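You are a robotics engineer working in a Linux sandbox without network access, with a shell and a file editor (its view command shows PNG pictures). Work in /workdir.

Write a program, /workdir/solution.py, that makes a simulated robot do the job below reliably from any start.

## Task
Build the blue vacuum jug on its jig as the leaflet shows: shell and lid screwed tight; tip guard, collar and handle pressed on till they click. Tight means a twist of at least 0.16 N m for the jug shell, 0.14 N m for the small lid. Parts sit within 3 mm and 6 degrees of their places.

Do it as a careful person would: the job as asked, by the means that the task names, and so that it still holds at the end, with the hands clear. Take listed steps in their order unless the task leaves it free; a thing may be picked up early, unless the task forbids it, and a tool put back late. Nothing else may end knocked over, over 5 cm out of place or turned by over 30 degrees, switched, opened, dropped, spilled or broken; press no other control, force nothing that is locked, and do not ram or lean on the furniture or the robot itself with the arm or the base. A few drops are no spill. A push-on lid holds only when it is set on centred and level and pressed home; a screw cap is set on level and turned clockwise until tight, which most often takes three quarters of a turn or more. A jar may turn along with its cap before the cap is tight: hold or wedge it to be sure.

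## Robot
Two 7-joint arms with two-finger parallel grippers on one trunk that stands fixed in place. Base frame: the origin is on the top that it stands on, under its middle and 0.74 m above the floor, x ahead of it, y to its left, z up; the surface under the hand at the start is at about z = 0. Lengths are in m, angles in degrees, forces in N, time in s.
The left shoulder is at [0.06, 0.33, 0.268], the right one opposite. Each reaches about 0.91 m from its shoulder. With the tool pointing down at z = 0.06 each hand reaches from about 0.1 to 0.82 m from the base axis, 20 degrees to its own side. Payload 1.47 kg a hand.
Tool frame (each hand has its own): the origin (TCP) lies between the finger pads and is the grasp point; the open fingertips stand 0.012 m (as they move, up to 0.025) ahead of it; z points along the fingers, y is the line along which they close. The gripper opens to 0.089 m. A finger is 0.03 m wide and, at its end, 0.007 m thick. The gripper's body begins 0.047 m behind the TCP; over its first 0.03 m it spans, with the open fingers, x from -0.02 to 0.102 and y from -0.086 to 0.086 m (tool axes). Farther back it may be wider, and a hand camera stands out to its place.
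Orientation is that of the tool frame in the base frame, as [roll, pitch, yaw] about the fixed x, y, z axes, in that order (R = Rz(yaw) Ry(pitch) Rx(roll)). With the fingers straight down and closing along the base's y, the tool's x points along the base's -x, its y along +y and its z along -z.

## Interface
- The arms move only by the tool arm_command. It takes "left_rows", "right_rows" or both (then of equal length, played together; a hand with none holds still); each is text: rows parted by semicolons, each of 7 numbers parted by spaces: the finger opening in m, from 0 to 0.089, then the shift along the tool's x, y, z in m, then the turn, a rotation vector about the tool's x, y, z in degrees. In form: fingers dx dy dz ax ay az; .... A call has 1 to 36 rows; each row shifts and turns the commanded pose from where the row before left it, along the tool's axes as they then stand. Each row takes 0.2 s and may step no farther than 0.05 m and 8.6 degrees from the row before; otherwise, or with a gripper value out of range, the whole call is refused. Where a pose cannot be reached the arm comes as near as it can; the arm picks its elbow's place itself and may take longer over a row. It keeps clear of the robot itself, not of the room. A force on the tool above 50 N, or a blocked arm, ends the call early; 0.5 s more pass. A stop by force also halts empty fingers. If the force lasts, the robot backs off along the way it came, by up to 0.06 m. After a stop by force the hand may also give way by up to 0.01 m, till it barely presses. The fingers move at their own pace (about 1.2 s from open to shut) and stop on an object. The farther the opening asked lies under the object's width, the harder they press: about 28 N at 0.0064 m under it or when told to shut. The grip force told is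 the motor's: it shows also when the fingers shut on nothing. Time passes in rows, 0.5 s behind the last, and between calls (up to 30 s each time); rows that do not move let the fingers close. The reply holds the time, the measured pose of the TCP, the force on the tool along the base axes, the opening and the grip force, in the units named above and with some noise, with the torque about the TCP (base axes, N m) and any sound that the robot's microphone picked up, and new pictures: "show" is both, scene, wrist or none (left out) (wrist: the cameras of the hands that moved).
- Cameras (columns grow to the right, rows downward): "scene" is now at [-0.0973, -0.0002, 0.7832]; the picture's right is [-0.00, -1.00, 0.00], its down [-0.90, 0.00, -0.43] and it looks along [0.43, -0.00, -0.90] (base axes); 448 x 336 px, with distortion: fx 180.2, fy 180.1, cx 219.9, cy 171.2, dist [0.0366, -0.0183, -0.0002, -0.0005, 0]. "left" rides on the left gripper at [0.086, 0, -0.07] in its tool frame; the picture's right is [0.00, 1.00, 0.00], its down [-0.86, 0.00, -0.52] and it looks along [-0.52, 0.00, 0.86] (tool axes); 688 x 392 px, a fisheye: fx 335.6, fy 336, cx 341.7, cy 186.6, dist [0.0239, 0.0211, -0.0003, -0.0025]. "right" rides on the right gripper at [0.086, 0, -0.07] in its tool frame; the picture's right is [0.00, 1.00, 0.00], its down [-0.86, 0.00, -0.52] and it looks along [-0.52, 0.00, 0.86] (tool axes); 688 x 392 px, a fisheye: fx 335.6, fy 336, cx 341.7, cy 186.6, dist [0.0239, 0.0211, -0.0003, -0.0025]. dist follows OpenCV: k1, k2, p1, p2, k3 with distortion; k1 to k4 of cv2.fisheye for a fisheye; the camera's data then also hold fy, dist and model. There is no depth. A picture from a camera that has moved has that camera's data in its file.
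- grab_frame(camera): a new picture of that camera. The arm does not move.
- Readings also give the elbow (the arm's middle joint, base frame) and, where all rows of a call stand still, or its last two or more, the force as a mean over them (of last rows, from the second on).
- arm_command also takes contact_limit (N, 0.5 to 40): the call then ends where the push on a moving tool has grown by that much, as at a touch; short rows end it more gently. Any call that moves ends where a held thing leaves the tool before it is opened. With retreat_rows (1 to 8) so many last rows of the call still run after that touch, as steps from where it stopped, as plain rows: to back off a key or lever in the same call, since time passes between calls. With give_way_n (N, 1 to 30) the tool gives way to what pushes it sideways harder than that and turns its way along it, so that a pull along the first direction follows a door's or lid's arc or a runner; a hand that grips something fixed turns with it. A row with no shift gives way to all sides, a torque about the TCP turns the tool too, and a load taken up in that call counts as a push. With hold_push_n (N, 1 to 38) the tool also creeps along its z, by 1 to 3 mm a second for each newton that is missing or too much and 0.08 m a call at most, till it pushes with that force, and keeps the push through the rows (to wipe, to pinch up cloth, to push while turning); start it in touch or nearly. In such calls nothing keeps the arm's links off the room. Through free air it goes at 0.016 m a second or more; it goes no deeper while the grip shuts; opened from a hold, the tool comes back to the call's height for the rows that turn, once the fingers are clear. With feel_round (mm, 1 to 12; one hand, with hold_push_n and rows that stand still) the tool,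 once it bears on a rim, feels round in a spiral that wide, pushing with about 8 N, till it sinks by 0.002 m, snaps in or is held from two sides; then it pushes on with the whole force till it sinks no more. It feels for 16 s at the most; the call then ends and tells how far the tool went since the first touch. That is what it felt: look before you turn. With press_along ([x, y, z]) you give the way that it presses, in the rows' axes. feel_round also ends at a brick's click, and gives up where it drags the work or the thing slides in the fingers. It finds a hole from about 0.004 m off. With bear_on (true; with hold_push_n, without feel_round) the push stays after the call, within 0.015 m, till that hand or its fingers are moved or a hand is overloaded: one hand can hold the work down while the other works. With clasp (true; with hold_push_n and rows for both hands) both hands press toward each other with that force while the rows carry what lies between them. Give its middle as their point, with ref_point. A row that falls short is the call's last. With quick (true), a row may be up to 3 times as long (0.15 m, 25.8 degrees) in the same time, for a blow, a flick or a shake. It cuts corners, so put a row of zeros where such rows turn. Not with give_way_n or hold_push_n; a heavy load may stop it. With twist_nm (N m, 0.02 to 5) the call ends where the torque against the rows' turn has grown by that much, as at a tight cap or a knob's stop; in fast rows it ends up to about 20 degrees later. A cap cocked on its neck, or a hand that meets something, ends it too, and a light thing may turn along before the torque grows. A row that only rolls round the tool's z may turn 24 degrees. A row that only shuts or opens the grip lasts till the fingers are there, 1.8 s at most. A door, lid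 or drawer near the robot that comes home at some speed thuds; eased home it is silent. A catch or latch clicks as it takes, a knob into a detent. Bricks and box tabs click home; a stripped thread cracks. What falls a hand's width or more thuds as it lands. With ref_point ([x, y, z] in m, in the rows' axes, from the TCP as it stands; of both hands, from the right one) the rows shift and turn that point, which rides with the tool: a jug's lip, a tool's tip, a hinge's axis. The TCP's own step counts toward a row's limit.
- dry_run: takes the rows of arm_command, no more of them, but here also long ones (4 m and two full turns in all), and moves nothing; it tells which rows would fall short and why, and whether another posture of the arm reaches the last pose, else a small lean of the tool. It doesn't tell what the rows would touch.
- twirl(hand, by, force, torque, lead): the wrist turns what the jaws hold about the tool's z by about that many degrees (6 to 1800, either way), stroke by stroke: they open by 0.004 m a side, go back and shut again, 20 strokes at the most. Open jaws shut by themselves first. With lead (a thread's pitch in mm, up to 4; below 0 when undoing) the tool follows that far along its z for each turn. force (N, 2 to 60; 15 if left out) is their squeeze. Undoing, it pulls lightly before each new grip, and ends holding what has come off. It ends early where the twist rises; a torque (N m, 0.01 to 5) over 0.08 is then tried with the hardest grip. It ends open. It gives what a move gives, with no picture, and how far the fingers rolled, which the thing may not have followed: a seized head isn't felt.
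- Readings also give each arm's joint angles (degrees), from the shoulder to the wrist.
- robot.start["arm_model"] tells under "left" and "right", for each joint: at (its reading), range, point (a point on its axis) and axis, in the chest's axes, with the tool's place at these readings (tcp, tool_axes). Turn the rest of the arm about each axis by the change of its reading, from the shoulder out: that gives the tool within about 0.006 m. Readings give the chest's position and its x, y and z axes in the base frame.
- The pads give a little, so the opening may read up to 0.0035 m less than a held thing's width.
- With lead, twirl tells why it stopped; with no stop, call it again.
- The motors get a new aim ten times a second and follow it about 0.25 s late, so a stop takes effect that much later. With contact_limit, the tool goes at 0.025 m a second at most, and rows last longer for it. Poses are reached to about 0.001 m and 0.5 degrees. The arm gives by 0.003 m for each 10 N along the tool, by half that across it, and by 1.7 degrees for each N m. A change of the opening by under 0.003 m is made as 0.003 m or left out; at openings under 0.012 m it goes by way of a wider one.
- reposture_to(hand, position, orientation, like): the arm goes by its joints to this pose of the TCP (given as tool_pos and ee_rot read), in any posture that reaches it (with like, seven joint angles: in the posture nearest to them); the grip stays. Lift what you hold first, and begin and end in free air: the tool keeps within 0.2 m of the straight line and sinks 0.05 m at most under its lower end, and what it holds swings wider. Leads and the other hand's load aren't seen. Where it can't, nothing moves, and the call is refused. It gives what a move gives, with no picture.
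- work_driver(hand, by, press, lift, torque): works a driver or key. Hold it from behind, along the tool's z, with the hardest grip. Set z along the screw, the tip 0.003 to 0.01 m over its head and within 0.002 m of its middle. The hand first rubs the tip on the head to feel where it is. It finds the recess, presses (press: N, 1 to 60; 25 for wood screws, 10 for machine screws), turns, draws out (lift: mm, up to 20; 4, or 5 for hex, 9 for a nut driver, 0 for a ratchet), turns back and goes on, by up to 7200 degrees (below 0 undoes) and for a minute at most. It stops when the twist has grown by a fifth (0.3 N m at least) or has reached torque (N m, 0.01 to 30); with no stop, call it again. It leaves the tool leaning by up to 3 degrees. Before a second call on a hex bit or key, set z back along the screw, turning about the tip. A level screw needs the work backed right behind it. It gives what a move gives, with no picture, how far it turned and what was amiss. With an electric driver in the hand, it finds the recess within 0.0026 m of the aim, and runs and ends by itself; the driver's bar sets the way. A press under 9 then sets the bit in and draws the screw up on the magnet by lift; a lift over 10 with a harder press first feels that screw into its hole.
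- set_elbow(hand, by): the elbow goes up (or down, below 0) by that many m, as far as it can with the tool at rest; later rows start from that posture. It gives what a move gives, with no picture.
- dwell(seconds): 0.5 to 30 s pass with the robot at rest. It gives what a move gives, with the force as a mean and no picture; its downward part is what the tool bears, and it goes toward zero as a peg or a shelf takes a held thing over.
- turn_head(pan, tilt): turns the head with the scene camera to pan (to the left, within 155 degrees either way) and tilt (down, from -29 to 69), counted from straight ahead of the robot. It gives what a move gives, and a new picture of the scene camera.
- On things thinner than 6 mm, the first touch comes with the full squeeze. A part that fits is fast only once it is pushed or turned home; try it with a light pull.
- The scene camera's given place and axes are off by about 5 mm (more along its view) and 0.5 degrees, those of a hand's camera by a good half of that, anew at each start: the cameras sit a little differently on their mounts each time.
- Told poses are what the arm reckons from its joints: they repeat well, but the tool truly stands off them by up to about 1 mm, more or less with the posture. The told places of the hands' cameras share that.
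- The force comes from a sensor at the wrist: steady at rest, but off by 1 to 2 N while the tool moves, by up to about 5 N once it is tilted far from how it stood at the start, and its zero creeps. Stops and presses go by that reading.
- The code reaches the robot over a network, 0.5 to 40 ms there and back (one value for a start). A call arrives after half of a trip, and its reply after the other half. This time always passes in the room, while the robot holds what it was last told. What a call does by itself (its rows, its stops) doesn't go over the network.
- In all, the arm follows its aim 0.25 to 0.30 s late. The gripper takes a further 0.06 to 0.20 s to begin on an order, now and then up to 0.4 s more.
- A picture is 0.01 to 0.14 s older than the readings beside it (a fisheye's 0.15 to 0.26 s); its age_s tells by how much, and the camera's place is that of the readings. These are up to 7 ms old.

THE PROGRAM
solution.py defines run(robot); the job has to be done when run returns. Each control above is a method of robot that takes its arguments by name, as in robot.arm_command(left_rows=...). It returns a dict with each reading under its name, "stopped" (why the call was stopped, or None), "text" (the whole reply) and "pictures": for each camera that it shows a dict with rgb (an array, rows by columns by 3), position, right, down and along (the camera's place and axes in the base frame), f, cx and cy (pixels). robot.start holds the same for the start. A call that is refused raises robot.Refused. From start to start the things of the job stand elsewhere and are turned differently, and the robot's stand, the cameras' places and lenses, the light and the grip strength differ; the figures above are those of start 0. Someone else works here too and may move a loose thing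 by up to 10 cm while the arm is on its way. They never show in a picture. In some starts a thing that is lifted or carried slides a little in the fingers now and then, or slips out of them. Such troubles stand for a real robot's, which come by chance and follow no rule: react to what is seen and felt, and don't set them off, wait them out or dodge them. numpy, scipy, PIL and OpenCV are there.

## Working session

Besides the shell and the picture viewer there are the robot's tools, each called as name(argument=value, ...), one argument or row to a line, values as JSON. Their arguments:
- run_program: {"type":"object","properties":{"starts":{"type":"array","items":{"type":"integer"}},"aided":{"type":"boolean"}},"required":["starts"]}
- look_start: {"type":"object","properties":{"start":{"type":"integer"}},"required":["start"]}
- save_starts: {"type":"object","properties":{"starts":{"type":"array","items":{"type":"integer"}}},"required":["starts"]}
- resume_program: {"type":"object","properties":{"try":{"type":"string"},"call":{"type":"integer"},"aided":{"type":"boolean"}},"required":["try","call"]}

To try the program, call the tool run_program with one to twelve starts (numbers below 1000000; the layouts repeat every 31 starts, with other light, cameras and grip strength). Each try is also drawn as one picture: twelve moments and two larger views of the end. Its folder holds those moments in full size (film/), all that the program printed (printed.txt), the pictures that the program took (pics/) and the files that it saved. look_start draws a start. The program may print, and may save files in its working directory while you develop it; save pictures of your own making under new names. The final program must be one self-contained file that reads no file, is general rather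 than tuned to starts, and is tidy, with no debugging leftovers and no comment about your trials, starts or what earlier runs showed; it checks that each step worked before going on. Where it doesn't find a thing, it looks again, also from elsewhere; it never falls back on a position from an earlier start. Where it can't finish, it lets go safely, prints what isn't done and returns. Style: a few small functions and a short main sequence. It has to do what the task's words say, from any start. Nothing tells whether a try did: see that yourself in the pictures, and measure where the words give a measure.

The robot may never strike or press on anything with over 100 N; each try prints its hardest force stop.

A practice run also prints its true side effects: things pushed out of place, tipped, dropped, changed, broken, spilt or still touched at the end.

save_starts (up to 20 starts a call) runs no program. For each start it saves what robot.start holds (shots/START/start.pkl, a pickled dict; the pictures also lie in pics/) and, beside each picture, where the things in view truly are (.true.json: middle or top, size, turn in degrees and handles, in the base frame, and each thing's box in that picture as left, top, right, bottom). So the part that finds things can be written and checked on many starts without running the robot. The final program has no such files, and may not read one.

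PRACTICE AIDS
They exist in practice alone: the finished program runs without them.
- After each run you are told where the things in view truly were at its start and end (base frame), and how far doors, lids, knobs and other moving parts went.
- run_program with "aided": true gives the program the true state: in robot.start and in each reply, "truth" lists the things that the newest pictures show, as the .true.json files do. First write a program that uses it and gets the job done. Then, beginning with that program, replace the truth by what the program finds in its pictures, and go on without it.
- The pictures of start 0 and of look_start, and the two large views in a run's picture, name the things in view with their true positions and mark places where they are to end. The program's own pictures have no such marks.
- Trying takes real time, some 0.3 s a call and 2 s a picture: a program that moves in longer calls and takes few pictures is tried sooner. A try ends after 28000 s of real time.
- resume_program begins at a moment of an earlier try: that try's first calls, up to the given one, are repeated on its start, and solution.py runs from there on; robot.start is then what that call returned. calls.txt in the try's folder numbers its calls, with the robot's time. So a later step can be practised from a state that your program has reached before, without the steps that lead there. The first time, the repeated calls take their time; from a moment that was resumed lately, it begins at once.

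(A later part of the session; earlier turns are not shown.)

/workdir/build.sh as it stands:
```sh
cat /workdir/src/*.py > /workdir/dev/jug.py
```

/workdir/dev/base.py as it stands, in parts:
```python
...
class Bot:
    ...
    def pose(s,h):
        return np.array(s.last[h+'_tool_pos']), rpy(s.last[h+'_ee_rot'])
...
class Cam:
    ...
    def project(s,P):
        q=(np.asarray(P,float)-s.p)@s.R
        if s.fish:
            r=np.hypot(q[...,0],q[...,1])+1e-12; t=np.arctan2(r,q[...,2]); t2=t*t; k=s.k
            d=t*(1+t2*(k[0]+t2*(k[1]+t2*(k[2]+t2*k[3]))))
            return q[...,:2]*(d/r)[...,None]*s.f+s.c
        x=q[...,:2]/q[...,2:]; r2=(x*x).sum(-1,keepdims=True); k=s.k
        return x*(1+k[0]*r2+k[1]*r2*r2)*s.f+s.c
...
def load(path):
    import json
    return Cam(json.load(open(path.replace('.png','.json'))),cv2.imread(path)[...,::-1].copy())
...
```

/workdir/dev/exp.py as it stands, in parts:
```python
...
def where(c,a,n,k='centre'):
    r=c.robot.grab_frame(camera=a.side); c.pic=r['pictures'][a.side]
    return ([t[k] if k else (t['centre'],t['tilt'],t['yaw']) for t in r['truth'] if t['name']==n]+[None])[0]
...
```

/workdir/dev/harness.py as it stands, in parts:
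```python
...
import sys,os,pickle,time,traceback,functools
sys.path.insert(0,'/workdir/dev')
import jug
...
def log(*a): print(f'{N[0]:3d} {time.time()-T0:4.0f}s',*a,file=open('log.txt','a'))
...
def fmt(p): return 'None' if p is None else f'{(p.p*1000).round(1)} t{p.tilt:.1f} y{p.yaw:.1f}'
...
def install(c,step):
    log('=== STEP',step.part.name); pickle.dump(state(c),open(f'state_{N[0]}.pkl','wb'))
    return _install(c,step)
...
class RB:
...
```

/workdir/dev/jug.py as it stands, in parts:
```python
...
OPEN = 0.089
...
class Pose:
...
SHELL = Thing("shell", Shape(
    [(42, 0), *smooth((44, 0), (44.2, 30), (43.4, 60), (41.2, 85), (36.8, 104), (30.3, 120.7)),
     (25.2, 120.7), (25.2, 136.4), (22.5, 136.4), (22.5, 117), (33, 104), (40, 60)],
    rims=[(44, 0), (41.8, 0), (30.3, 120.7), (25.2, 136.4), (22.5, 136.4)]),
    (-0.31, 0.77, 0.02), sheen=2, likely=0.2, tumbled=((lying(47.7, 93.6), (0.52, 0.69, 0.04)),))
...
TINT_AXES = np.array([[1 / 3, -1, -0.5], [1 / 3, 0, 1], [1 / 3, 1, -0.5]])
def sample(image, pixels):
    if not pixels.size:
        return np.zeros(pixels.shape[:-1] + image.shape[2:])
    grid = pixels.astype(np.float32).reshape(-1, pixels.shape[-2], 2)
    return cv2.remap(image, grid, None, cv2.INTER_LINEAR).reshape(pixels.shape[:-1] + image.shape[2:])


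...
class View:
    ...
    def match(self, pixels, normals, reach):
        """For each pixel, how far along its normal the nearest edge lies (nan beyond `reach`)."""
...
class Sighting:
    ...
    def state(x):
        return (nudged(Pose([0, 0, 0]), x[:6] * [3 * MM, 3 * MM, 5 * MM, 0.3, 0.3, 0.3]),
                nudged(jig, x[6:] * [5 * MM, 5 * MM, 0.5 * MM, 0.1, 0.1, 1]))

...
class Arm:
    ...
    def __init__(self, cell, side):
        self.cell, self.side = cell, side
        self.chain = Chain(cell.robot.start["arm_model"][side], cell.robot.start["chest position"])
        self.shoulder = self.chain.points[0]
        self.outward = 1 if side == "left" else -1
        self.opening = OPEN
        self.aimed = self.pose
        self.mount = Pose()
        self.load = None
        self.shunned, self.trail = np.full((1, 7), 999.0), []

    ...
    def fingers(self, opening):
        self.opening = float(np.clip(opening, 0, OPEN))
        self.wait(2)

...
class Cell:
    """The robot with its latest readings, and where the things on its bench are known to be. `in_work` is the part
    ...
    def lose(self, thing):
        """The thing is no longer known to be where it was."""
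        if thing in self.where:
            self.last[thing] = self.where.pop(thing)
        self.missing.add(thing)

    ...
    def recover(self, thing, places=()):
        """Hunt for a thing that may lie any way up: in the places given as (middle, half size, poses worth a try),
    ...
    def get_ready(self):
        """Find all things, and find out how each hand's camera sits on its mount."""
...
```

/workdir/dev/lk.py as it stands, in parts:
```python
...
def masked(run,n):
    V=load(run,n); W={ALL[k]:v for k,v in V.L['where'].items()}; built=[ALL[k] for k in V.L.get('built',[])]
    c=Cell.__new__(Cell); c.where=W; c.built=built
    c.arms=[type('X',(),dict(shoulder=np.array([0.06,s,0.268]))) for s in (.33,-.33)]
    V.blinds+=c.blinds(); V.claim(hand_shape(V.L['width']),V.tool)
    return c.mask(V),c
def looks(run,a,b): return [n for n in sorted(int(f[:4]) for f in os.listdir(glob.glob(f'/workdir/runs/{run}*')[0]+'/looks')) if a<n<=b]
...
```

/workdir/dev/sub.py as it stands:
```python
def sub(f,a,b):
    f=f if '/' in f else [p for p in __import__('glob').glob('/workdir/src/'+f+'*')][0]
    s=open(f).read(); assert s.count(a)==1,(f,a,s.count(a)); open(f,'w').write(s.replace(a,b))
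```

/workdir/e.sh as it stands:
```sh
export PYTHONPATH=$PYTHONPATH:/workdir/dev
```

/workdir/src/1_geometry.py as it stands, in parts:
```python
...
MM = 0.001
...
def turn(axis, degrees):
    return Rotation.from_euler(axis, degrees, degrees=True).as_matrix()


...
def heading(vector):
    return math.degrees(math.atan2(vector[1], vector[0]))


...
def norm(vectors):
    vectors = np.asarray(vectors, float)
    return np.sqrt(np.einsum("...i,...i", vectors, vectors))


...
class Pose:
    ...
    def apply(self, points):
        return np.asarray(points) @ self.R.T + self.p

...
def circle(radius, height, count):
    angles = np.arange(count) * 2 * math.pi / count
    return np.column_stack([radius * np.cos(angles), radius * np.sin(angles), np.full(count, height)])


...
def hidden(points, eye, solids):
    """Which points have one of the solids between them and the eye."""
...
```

View /workdir/runs/102_start455/film.png

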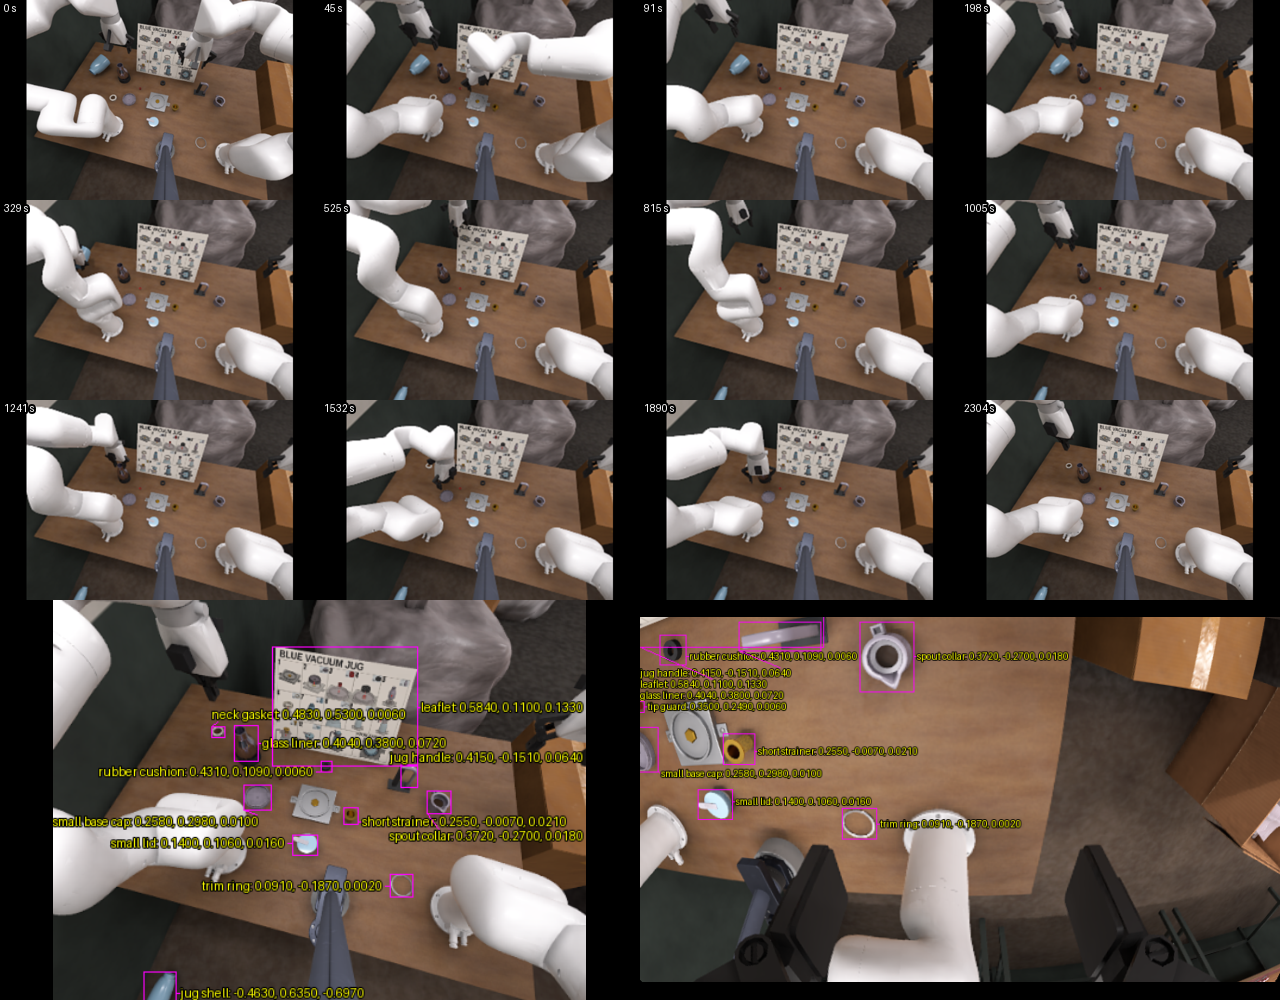

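```bash
cd /workdir
sed -n 85,200p runs/102_start455/calls.txt | tr '\n' ';' | cut -c1-3500
```

```text
85 181.2 s reposture_to;86 182.7 s arm_command;87 184.9 s reposture_to;88 187.0 s reposture_to;89 187.7 s arm_command;90 190.0 s reposture_to;91 191.4 s reposture_to;92 198.2 s arm_command;93 199.4 s reposture_to;94 200.6 s reposture_to;95 201.9 s reposture_to;96 201.9 s dry_run;97 202.6 s arm_command;98 203.6 s arm_command;99 206.2 s arm_command;100 206.9 s arm_command;101 207.7 s arm_command;102 208.4 s arm_command;103 209.2 s arm_command;104 211.5 s arm_command;105 212.2 s arm_command;106 213.6 s arm_command;107 215.2 s arm_command;108 216.2 s dwell;109 217.3 s arm_command;110 218.7 s arm_command;111 218.7 s dry_run;112 219.8 s arm_command;113 220.9 s arm_command;114 222.1 s reposture_to;115 223.3 s reposture_to;116 224.4 s reposture_to;117 226.2 s reposture_to;118 228.0 s reposture_to;119 229.5 s arm_command;120 230.2 s arm_command;121 231.9 s reposture_to;122 233.6 s reposture_to;123 234.3 s arm_command;124 236.3 s reposture_to;125 237.0 s arm_command;126 238.6 s reposture_to;127 240.0 s reposture_to;128 240.8 s arm_command;129 242.7 s reposture_to;130 244.5 s reposture_to;131 257.8 s reposture_to;132 259.6 s reposture_to;133 260.3 s arm_command;134 262.0 s reposture_to;135 263.6 s reposture_to;136 264.3 s arm_command;137 266.0 s reposture_to;138 266.8 s arm_command;139 268.4 s reposture_to;140 270.0 s reposture_to;141 270.8 s arm_command;142 277.8 s reposture_to;143 279.6 s reposture_to;144 281.5 s reposture_to;145 283.3 s reposture_to;146 284.0 s arm_command;147 286.0 s reposture_to;148 286.7 s arm_command;149 288.9 s reposture_to;150 290.1 s reposture_to;151 292.1 s reposture_to;152 294.6 s reposture_to;153 296.4 s reposture_to;154 297.1 s arm_command;155 302.6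 s reposture_to;156 304.5 s reposture_to;157 306.2 s reposture_to;158 312.8 s arm_command;159 314.0 s reposture_to;160 315.3 s reposture_to;161 316.4 s reposture_to;162 316.4 s dry_run;163 317.2 s arm_command;164 318.1 s arm_command;165 320.8 s arm_command;166 321.5 s arm_command;167 322.2 s arm_command;168 323.1 s arm_command;169 324.9 s arm_command;170 325.7 s arm_command;171 327.2 s arm_command;172 329.4 s arm_command;173 331.1 s reposture_to;174 332.0 s reposture_to;175 332.9 s reposture_to;176 334.2 s reposture_to;177 335.4 s reposture_to;178 336.7 s reposture_to;179 337.3 s reposture_to;180 338.3 s dwell;181 339.4 s arm_command;182 340.8 s arm_command;183 340.8 s dry_run;184 341.9 s arm_command;185 343.1 s arm_command;186 344.6 s reposture_to;187 346.0 s reposture_to;188 348.6 s reposture_to;189 350.3 s reposture_to;190 351.8 s arm_command;191 352.5 s arm_command;192 354.2 s reposture_to;193 355.7 s reposture_to;194 356.5 s arm_command;195 358.3 s reposture_to;196 360.1 s reposture_to;197 360.8 s arm_command;198 362.1 s reposture_to;199 362.9 s arm_command;200 364.9 s reposture_to;
```

```bash
cd /workdir && cat > dev/x25.py <<'EOF'
"""hunt twice for a shell that is on the floor"""
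import sys; sys.path.insert(0,'/workdir/dev')
import harness
from harness import *
import jug
def run(robot):
    s0=pickle.load(open('/workdir/dev/start455.pkl','rb'))
    c=Cell(RB(robot,dict(model=s0['arm_model'],chest=s0['chest position'])))
    log('TRUTH',[(t['name'],t['centre']) for t in robot.start.get('truth') or []])
    for a in c.arms: a.opening=a.width; a.fingers(OPEN)
    rec=Cell.recover; Cell.recover=lambda *a: None
    try:
        c.get_ready(); Cell.recover=rec; log('MISSING',[t.name for t in c.missing]); pickle.dump(state(c),open(f'state_{N[0]}.pkl','wb'))
        for k in range(2):
            c.lose(SHELL); c.last[SHELL]=Pose([0.3,0.4,0.05])
            try: c.recover(SHELL); print('found',fmt(c.where[SHELL]))
            except Trouble as e: print(e); log('PRINT',e)
    except Exception as e: log(traceback.format_exc()); print('EXC',repr(e)[:200])
    log('END')
EOF
cp dev/x25.py solution.py
```

```text
(no output)
```

save_starts(
  starts=[455],
)

```text
shots/455: start.pkl, pics/000_scene.true.json, pics/000_right.true.json, pics/000_left.true.json
```

```bash
cd /workdir && cp shots/455/start.pkl dev/start455.pkl && ls -la dev/start455.pkl
```

```text
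-rw-r--r-- 1 agent agent 2074754 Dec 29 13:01 dev/start455.pkl
```

resume_program(
  try="102_start455",
  call=189,
  aided=true,
)

```text
start 455: the program ran to its end; ended at 1219 s after 457 calls; force stops 0; side effects: asm shell on the floor; picture: runs/104_start455/film.png
truly, at the start (base frame, m): small base cap middle [0.252, 0.292, 0.01], turned 51.0 degrees; rubber cushion middle [0.431, 0.109, 0.006], turned -125.0 degrees; glass liner middle [0.405, 0.38, 0.072], turned -90.0 degrees; neck gasket middle [0.239, 0.398, 0.006], turned 20.0 degrees; trim ring middle [0.091, -0.187, 0.002], turned -130.0 degrees; short strainer middle [0.255, -0.007, 0.021], turned -92.0 degrees; tip guard middle [0.35, 0.249, 0.006], turned -159.0 degrees; jug shell middle [0.439, 0.576, 0.043], turned 76.0 degrees; spout collar middle [0.372, -0.27, 0.018], turned -164.0 degrees; jug handle middle [0.415, -0.151, 0.064], turned 90.0 degrees; small lid middle [0.14, 0.106, 0.016], turned -95.0 degrees; leaflet middle [0.584, 0.11, 0.133], turned -90.0 degrees
truly, at the end (base frame, m): small base cap middle [0.252, 0.292, 0.01], turned 51.0 degrees; rubber cushion middle [0.431, 0.109, 0.006], turned -125.0 degrees; glass liner middle [0.405, 0.38, 0.072], turned -90.0 degrees; neck gasket middle [0.239, 0.398, 0.006], turned 20.0 degrees; trim ring middle [0.091, -0.187, 0.002], turned -130.0 degrees; short strainer middle [0.255, -0.007, 0.021], turned -92.0 degrees; tip guard middle [0.35, 0.249, 0.006], turned -159.0 degrees; jug shell middle [-0.463, 0.635, -0.697], turned -78.0 degrees; spout collar middle [0.372, -0.27, 0.018], turned -164.0 degrees; jug handle middle [0.415, -0.151, 0.064], turned 90.0 degrees; small lid middle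 [0.14, 0.106, 0.016], turned -95.0 degrees; leaflet middle [0.584, 0.11, 0.133], turned -90.0 degrees
the shell is not found
the shell is not found
```

```bash
cd /workdir && cp dev/final_candidate4.py solution.py; d=$(ls -d runs/103*); echo $d; grep -v "    \. " $d/log.txt | grep -v " find " | cut -c1-200 | head -70
```

```text
ls: cannot access 'runs/103*': No such file or directory
grep: /log.txt: No such file or directory
```

```bash
cd /workdir && cmp solution.py dev/final_candidate4.py && echo restored; d=runs/104_start455; grep -v "    \. " $d/log.txt | grep -v " find " | cut -c1-170 | head -70; ls $d/looks | wc -l; nproc
```

```text
restored
  0  241s TRUTH [('small base cap', [0.252, 0.292, 0.01]), ('rubber cushion', [0.431, 0.109, 0.006]), ('glass liner', [0.405, 0.38, 0.072]), ('neck gasket', [0.239, 0.398
 33  284s calibrate n=2 [ 1.7 -0.2 -6.4] t0.2 y0.1 jig [280.1 110.5  -0. ] t0.0 y0.1 [0.96, 0.96]
 33  284s calibrate n=2 [ 1.   0.9 -1.7] t0.2 y0.1 jig [279.6 109.6  -0. ] t0.0 y-0.2 [0.89, 0.94]
124  522s calibrate n=2 [ 1.7 -0.2 -6.4] t0.2 y0.1 jig [280.1 110.5  -0. ] t0.0 y0.1 [0.96, 0.96]
124  523s calibrate n=2 [ 1.   0.9 -1.7] t0.2 y0.1 jig [279.6 109.6  -0. ] t0.0 y-0.2 [0.89, 0.94]
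124  523s MISSING ['shell']
135  542s scan shell at [0.3  0.4  0.02] h0.16 [0.0, -0.0, 0.0, -0.0] [307.9 168.2  49.3] t40.8 y-163.9 | err [ 788.8 -426.1  797.9] truth t94 y-78.0
148  566s scan shell at [0.36 0.26 0.02] h0.16 [-0.0, 0.0, 0.0, 0.0] [353.  127.6  36.2] t69.2 y-96.8 | err [ 752.3 -507.5  757.5] truth t94 y-78.0
161  589s scan shell at [0.36 0.57 0.02] h0.16 [-0.0, 0.0, 0.0, 0.0] [383.4 357.3 139.5] t154.1 y-153.9 | err [ 851.2 -248.3  775.2] truth t94 y-78.0
169  605s scan shell at [0.12 0.26 0.02] h0.16 [0.13, -0.0, -0.0, 0.0] [274.5  35.3  50.8] t90.9 y178.8 | err [ 734.2 -531.6  746.8] truth t94 y-78.0
180  625s scan shell at [0.27 0.1  0.01] h0.015 [0.0, 0.0, 0.0, 0.0] [254.1  39.2  51.2] t91.4 y164.3 | err [ 728.1 -528.5  746.5] truth t94 y-78.0
193  650s scan shell at [0.12 0.57 0.02] h0.16 [-0.0, -0.0, -0.0, -0.0] [-76.6 668.8 113.8] t100.9 y110.0 | err [390.  -33.1 798. ] truth t94 y-78.0
209  676s scan shell at [0.58 0.26 0.02] h0.16 [0.02, 0.0, 0.0, 0.0] [738.4 359.   90.8] t64.5 y28.8 | err [1148.3 -244.9  817.2] truth t94 y-78.0
223  701s scan shell at [0.58 0.57 0.02] h0.16 [-0.0, -0.0, -0.0, -0.0] [693.9 492.   41.1] t80.8 y-106.4 | err [1224.3 -143.1  749. ] truth t94 y-78.0
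236  723s scan shell at [ 0.36 -0.04  0.02] h0.16 [0.0, 0.0, 0.0, 0.0] [303.9  52.8  41.4] t91.3 y-177.9 | err [ 767.3 -514.1  736.8] truth t94 y-78.0
251  744s scan shell at [ 0.12 -0.04  0.02] h0.16 [0.0, 0.0, 0.0, 0.0] [-65.8  10.9  71.1] t96.0 y-88.4 | err [ 464.9 -628.2  761. ] truth t94 y-78.0
268  771s scan shell at [ 0.58 -0.04  0.02] h0.16 [0.09, 0.07, 0.07, 0.05] [ 557.5 -106.8   45. ] t82.1 y-167.9 | err [1020.9 -674.2  751.4] truth t94 y-78.0
282  798s scan shell at [ 0.36 -0.35  0.02] h0.16 [0.0, 0.0, 0.0, -0.0] [ 329.1 -525.4   66.5] t85.8 y93.8 | err [  860.1 -1161.4   768.5] truth t94 y-78.0
284  804s scan shell at [ 0.12 -0.35  0.02] h0.16 [] None 
295  822s scan shell at [ 0.58 -0.35  0.02] h0.16 [-0.0, 0.0, 0.0, 0.0] [ 674.9 -450.5   41.7] t58.6 y141.2 | err [ 1196.1 -1085.5   774.2] truth t94 y-78.0
297  826s recover TROUBLE the shell is not found [0.4, nan, 0.03, 0.27]
297  826s PRINT the shell is not found
308  843s scan shell at [0.3  0.4  0.02] h0.16 [0.0, -0.0, 0.0, -0.0] [366.9 248.7 187.1] t129.7 y99.0 | err [ 880.1 -401.7  840.5] truth t94 y-78.0
321  866s scan shell at [0.36 0.26 0.02] h0.16 [0.0, 0.0, 0.0, 0.0] [352.8 127.1  36. ] t69.1 y-49.7 | err [ 752.1 -507.9  757.3] truth t94 y-78.0
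334  889s scan shell at [0.36 0.57 0.02] h0.16 [-0.0, -0.0, 0.0, 0.0] [381.1 360.  136.9] t153.8 y72.0 | err [ 850.3 -245.5  772.7] truth t94 y-78.0
342  904s scan shell at [0.12 0.26 0.02] h0.16 [0.0, 0.0, 0.0, 0.0] [271.5 160.4  51.8] t101.9 y-23.6 | err [ 734.5 -541.4  734.7] truth t94 y-78.0
353  924s scan shell at [0.12 0.57 0.02] h0.16 [0.0, 0.0, -0.0, -0.0] [-16.1 744.6  90.8] t121.3 y-75.6 | err [504.2 120.6 752.3] truth t94 y-78.0
369  950s scan shell at [0.58 0.26 0.02] h0.16 [0.0, -0.0, -0.0, -0.0] [688.4 389.4  48.1] t80.3 y82.1 | err [1218.6 -244.5  756.6] truth t94 y-78.0
383  974s scan shell at [0.58 0.57 0.02] h0.16 [-0.0, -0.0, -0.0, -0.0] [693.9 563.5  41.1] t80.9 y13.9 | err [1224.3  -71.5  749. ] truth t94 y-78.0
396  998s scan shell at [ 0.36 -0.04  0.02] h0.16 [0.0, 0.0, 0.0, -0.0] [303.8  52.7  41.3] t91.6 y-176.2 | err [ 767.2 -514.2  736.5] truth t94 y-78.0
411 1023s scan shell at [ 0.12 -0.04  0.02] h0.16 [0.0, 0.0, 0.0, 0.0] [-65.4  10.9  62.7] t89.5 y-94.1 | err [ 465.7 -629.   760.3] truth t94 y-78.0
428 1054s scan shell at [ 0.58 -0.04  0.02] h0.16 [0.1, 0.07, 0.03, 0.0] [ 596.5 -109.1   59.9] t82.1 y-171.7 | err [1059.8 -676.5  766.2] truth t94 y-78.0
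442 1082s scan shell at [ 0.36 -0.35  0.02] h0.16 [0.0, 0.0, 0.0, 0.0] [ 331.5 -543.9   58.5] t87.1 y-92.9 | err [  862.6 -1178.2   758.9] truth t94 y-78.0
444 1090s scan shell at [ 0.12 -0.35  0.02] h0.16 [] None 
455 1110s scan shell at [ 0.58 -0.35  0.02] h0.16 [-0.0, 0.0, -0.0, 0.0] [ 662.1 -430.6   63. ] t58.5 y142.9 | err [ 1183.2 -1065.8   795.6] truth t94 y-78.0
457 1116s recover TROUBLE the shell is not found [0.16, 0.24, 0.08, 0.17]
457 1116s PRINT the shell is not found
457 1116s END
117
2
```

```bash
cd /workdir && . ./e.sh && cat > dev/t76.py <<'EOF'
"""how blue is the inside of a true shell, and of the false matches of run 104"""
from lk import *
import re
from multiprocessing import Pool
def blues(pose,views,r=30,h=55):
    points,out=pose.apply(circle(r,h,36)*MM),[]
    for v in views:
        t=sample(v.tone,v.project(points[~hidden(points,v.pose.p,v.blinds)]))
        out+=list((t-v.bench_tone)@TINT_AXES[:,1])
    return np.percentile(out,[25,50,75]).round(2) if out else None
def one(run):
    name=run.split('/')[-1]; res=[]; prev=0
    if not os.path.isdir(run+'/looks'): return res
    for l in open(run+'/log.txt'):
        m=re.match(r' *(\d+) .*s scan (\S+).* h[\d.]+ \[([^\]]*)\] \[([^\]]*)\] t(\S+) y(\S+)(?: \| err \[([^\]]*)\] truth t(\S+) y(\S+))?',l)
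        if not m: continue
        n=int(m.group(1)); lo=max(prev,n-20); prev=n
        if m.group(2)!='shell' or not m.group(7): continue
        err=np.array(m.group(7).split(),float); score=float(m.group(3).split(',')[0]); p=np.array(m.group(4).split(),float)/1000
        ns=[k for k in looks(name,lo,n)][-4:]
        try: vs=[masked(name,k)[0] for k in ns]
        except Exception as e: continue
        vs=[v for v in vs if v.L['by']=='look_around']
        if len(vs)<2: continue
        tilt=float(m.group(5)); best=None
        T=next((v.L['truth']['jug shell'] for v in vs[::-1] if 'jug shell' in v.L['truth']),None)
        if norm(err)<8 and T:
            axis=np.array(T['centre'])+err/1000-p; axis/=norm(axis)
            poses=[Pose(p,turn('z',heading(axis))@turn('y',math.degrees(math.acos(axis[2]))))]
        elif T:
            axis=np.array(T['centre'])+err/1000-p
            if abs(norm(axis)-0.068)>0.01: continue
            axis/=norm(axis); poses=[Pose(p,turn('z',heading(axis))@turn('y',math.degrees(math.acos(axis[2]))))]
        else: continue
        res.append((name,n,norm(err)<8,score,round(tilt),blues(poses[0],vs)))
    return res
runs=[r for r in sorted(glob.glob('/workdir/runs/*')) if os.path.exists(r+'/log.txt') and 'scan shell' in open(r+'/log.txt').read()]
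print(len(runs))
with Pool(2) as p: R=sum(p.map(one,runs,1),[])
T=[r for r in R if r[2] and r[5] is not None]; F=[r for r in R if not r[2] and r[5] is not None]
print('true',len(T)); [print(*r) for r in sorted(T,key=lambda r:r[5][0])[:12]]
print('true median',np.median([r[5] for r in T],0))
print('false',len(F)); [print(*r) for r in sorted(F,key=lambda r:-r[3])[:14]]
EOF
time python dev/t76.py
```

```text
23
true 84
083_start341 138 True 0.39 180 [0.38 0.56 0.71]
083_start341 125 True 0.43 180 [0.42 0.61 0.76]
082_start337 491 True 0.42 180 [0.56 0.64 0.72]
082_start337 547 True 0.43 180 [0.56 0.7  0.78]
082_start337 525 True 0.44 180 [0.57 0.64 0.72]
082_start337 560 True 0.45 180 [0.57 0.65 0.72]
083_start337 141 True 0.44 180 [0.57 0.66 0.71]
082_start337 582 True 0.44 180 [0.58 0.7  0.77]
082_start337 629 True 0.45 180 [0.58 0.65 0.72]
082_start337 663 True 0.42 180 [0.58 0.65 0.72]
082_start337 752 True 0.42 180 [0.58 0.71 0.77]
082_start337 478 True 0.37 180 [0.59 0.67 0.73]
true median [0.67 0.72 0.76]
false 23
104_start455 169 False 0.13 91 [0.57 0.59 0.6 ]
104_start455 209 False 0.02 64 [0.33 0.35 0.37]
104_start455 135 False 0.0 41 [0.5  0.52 0.59]
104_start455 148 False -0.0 69 [0.49 0.51 0.61]
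104_start455 161 False -0.0 154 [-0.01  0.03  0.59]
104_start455 180 False 0.0 91 [0.49 0.51 0.53]
104_start455 193 False -0.0 101 [0.25 0.28 0.56]
104_start455 223 False -0.0 81 [0.34 0.38 0.54]
104_start455 236 False 0.0 91 [0.49 0.5  0.52]
104_start455 251 False 0.0 96 [0.49 0.63 0.65]
104_start455 282 False 0.0 86 [-0.19  0.26  0.32]
104_start455 295 False -0.0 59 [-0.28  0.41  0.47]
104_start455 308 False 0.0 130 [0.04 0.56 0.59]
104_start455 321 False 0.0 69 [0.49 0.51 0.61]
real	0m40.436s
user	1m3.974s
sys	0m1.176s
```

```bash
cd /workdir && cat > dev/t77.py <<'EOF'
"""hunt scores of true and false matches, by part"""
import glob,re,os,numpy as np,collections
T=collections.defaultdict(list);F=collections.defaultdict(list)
for run in sorted(glob.glob('/workdir/runs/*')):
    if not os.path.exists(run+'/log.txt'): continue
    for l in open(run+'/log.txt'):
        m=re.match(r' *(\d+) .*s scan (.*) at .* h([\d.]+) \[([^\]]+)\] \[([^\]]*)\] t(\S+) y(\S+) \| err \[([^\]]*)\]',l)
        if m:
            e=np.linalg.norm(np.array(m.group(8).split(),float)); s=float(m.group(4).split(',')[0])
            (T if e<12 else F)[m.group(2)].append((s,run.split('/')[-1][:3]+run[-3:],float(m.group(3)),round(float(m.group(6)))))
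for k in ('shell','liner'):
    print(k,'true',len(T[k]),sorted(T[k])[:22]); print('   pct',np.percentile([t[0] for t in T[k]],[10,25,50,75]))
    print(k,'false',len(F[k]),sorted(F[k])[::-1][:10])
EOF
python dev/t77.py
```

```text
shell true 116 [(0.26, '073318', 0.16, 94), (0.35, '064224', 0.16, 94), (0.36, '073318', 0.015, 94), (0.37, '064220', 0.04, 0), (0.37, '082337', 0.16, 180), (0.39, '083341', 0.015, 180), (0.4, '082341', 0.16, 93), (0.41, '064224', 0.015, 93), (0.41, '069302', 0.16, 94), (0.41, '082337', 0.015, 180), (0.41, '082337', 0.16, 180), (0.41, '083337', 0.16, 180), (0.41, '085357', 0.04, 7), (0.41, '086375', 0.16, 90), (0.42, '064228', 0.04, 0), (0.42, '082337', 0.015, 180), (0.42, '082337', 0.015, 180), (0.42, '082337', 0.16, 0), (0.42, '082337', 0.16, 180), (0.42, '082337', 0.16, 180), (0.42, '083341', 0.16, 93), (0.43, '082337', 0.015, 180)]
   pct [0.41   0.44   0.47   0.5225]
shell false 27 [(0.13, '104455', 0.16, 91), (0.1, '104455', 0.16, 82), (0.09, '104455', 0.16, 82), (0.02, '104455', 0.16, 64), (-0.0, '104455', 0.16, 154), (-0.0, '104455', 0.16, 154), (0.0, '104455', 0.16, 130), (0.0, '104455', 0.16, 121), (0.0, '104455', 0.16, 102), (-0.0, '104455', 0.16, 101)]
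liner true 48 [(0.18, '062185', 0.16, 74), (0.19, '062185', 0.16, 74), (0.2, '062185', 0.015, 74), (0.2, '084353', 0.015, 50), (0.21, '062185', 0.015, 74), (0.26, '084353', 0.16, 51), (0.29, '064226', 0.16, 93), (0.29, '087384', 0.16, 92), (0.3, '064229', 0.16, 92), (0.31, '077329', 0.015, 92), (0.31, '082337', 0.16, 91), (0.32, '085360', 0.015, 92), (0.32, '085360', 0.16, 93), (0.33, '082337', 0.015, 92), (0.33, '082337', 0.015, 93), (0.33, '091423', 0.16, 91), (0.34, '064220', 0.16, 86), (0.34, '064226', 0.015, 93), (0.34, '082337', 0.16, 92), (0.34, '091423', 0.015, 93), (0.35, '062183', 0.16, 94), (0.35, '064226', 0.16, 93)]
   pct [0.245  0.32   0.36   0.4575]
liner false 2 [(0.0, '084353', 0.16, 100), (0.0, '084353', 0.16, 92)]
```

```bash
cd /workdir && . ./e.sh && python -c "
from sub import sub
sub('2','sheen=2, likely=0.2, tumbled','sheen=2, likely=0.3, tumbled')" && sh build.sh && awk 'length>120' dev/jug.py; cp dev/jug.py solution.py && cp dev/jug.py dev/final_candidate5.py && diff dev/final_candidate4.py solution.py; python -c "import solution"
```

```text
329c329
<     (-0.31, 0.77, 0.02), sheen=2, likely=0.2, tumbled=((lying(47.7, 93.6), (0.52, 0.69, 0.04)),))
---
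>     (-0.31, 0.77, 0.02), sheen=2, likely=0.3, tumbled=((lying(47.7, 93.6), (0.52, 0.69, 0.04)),))
```

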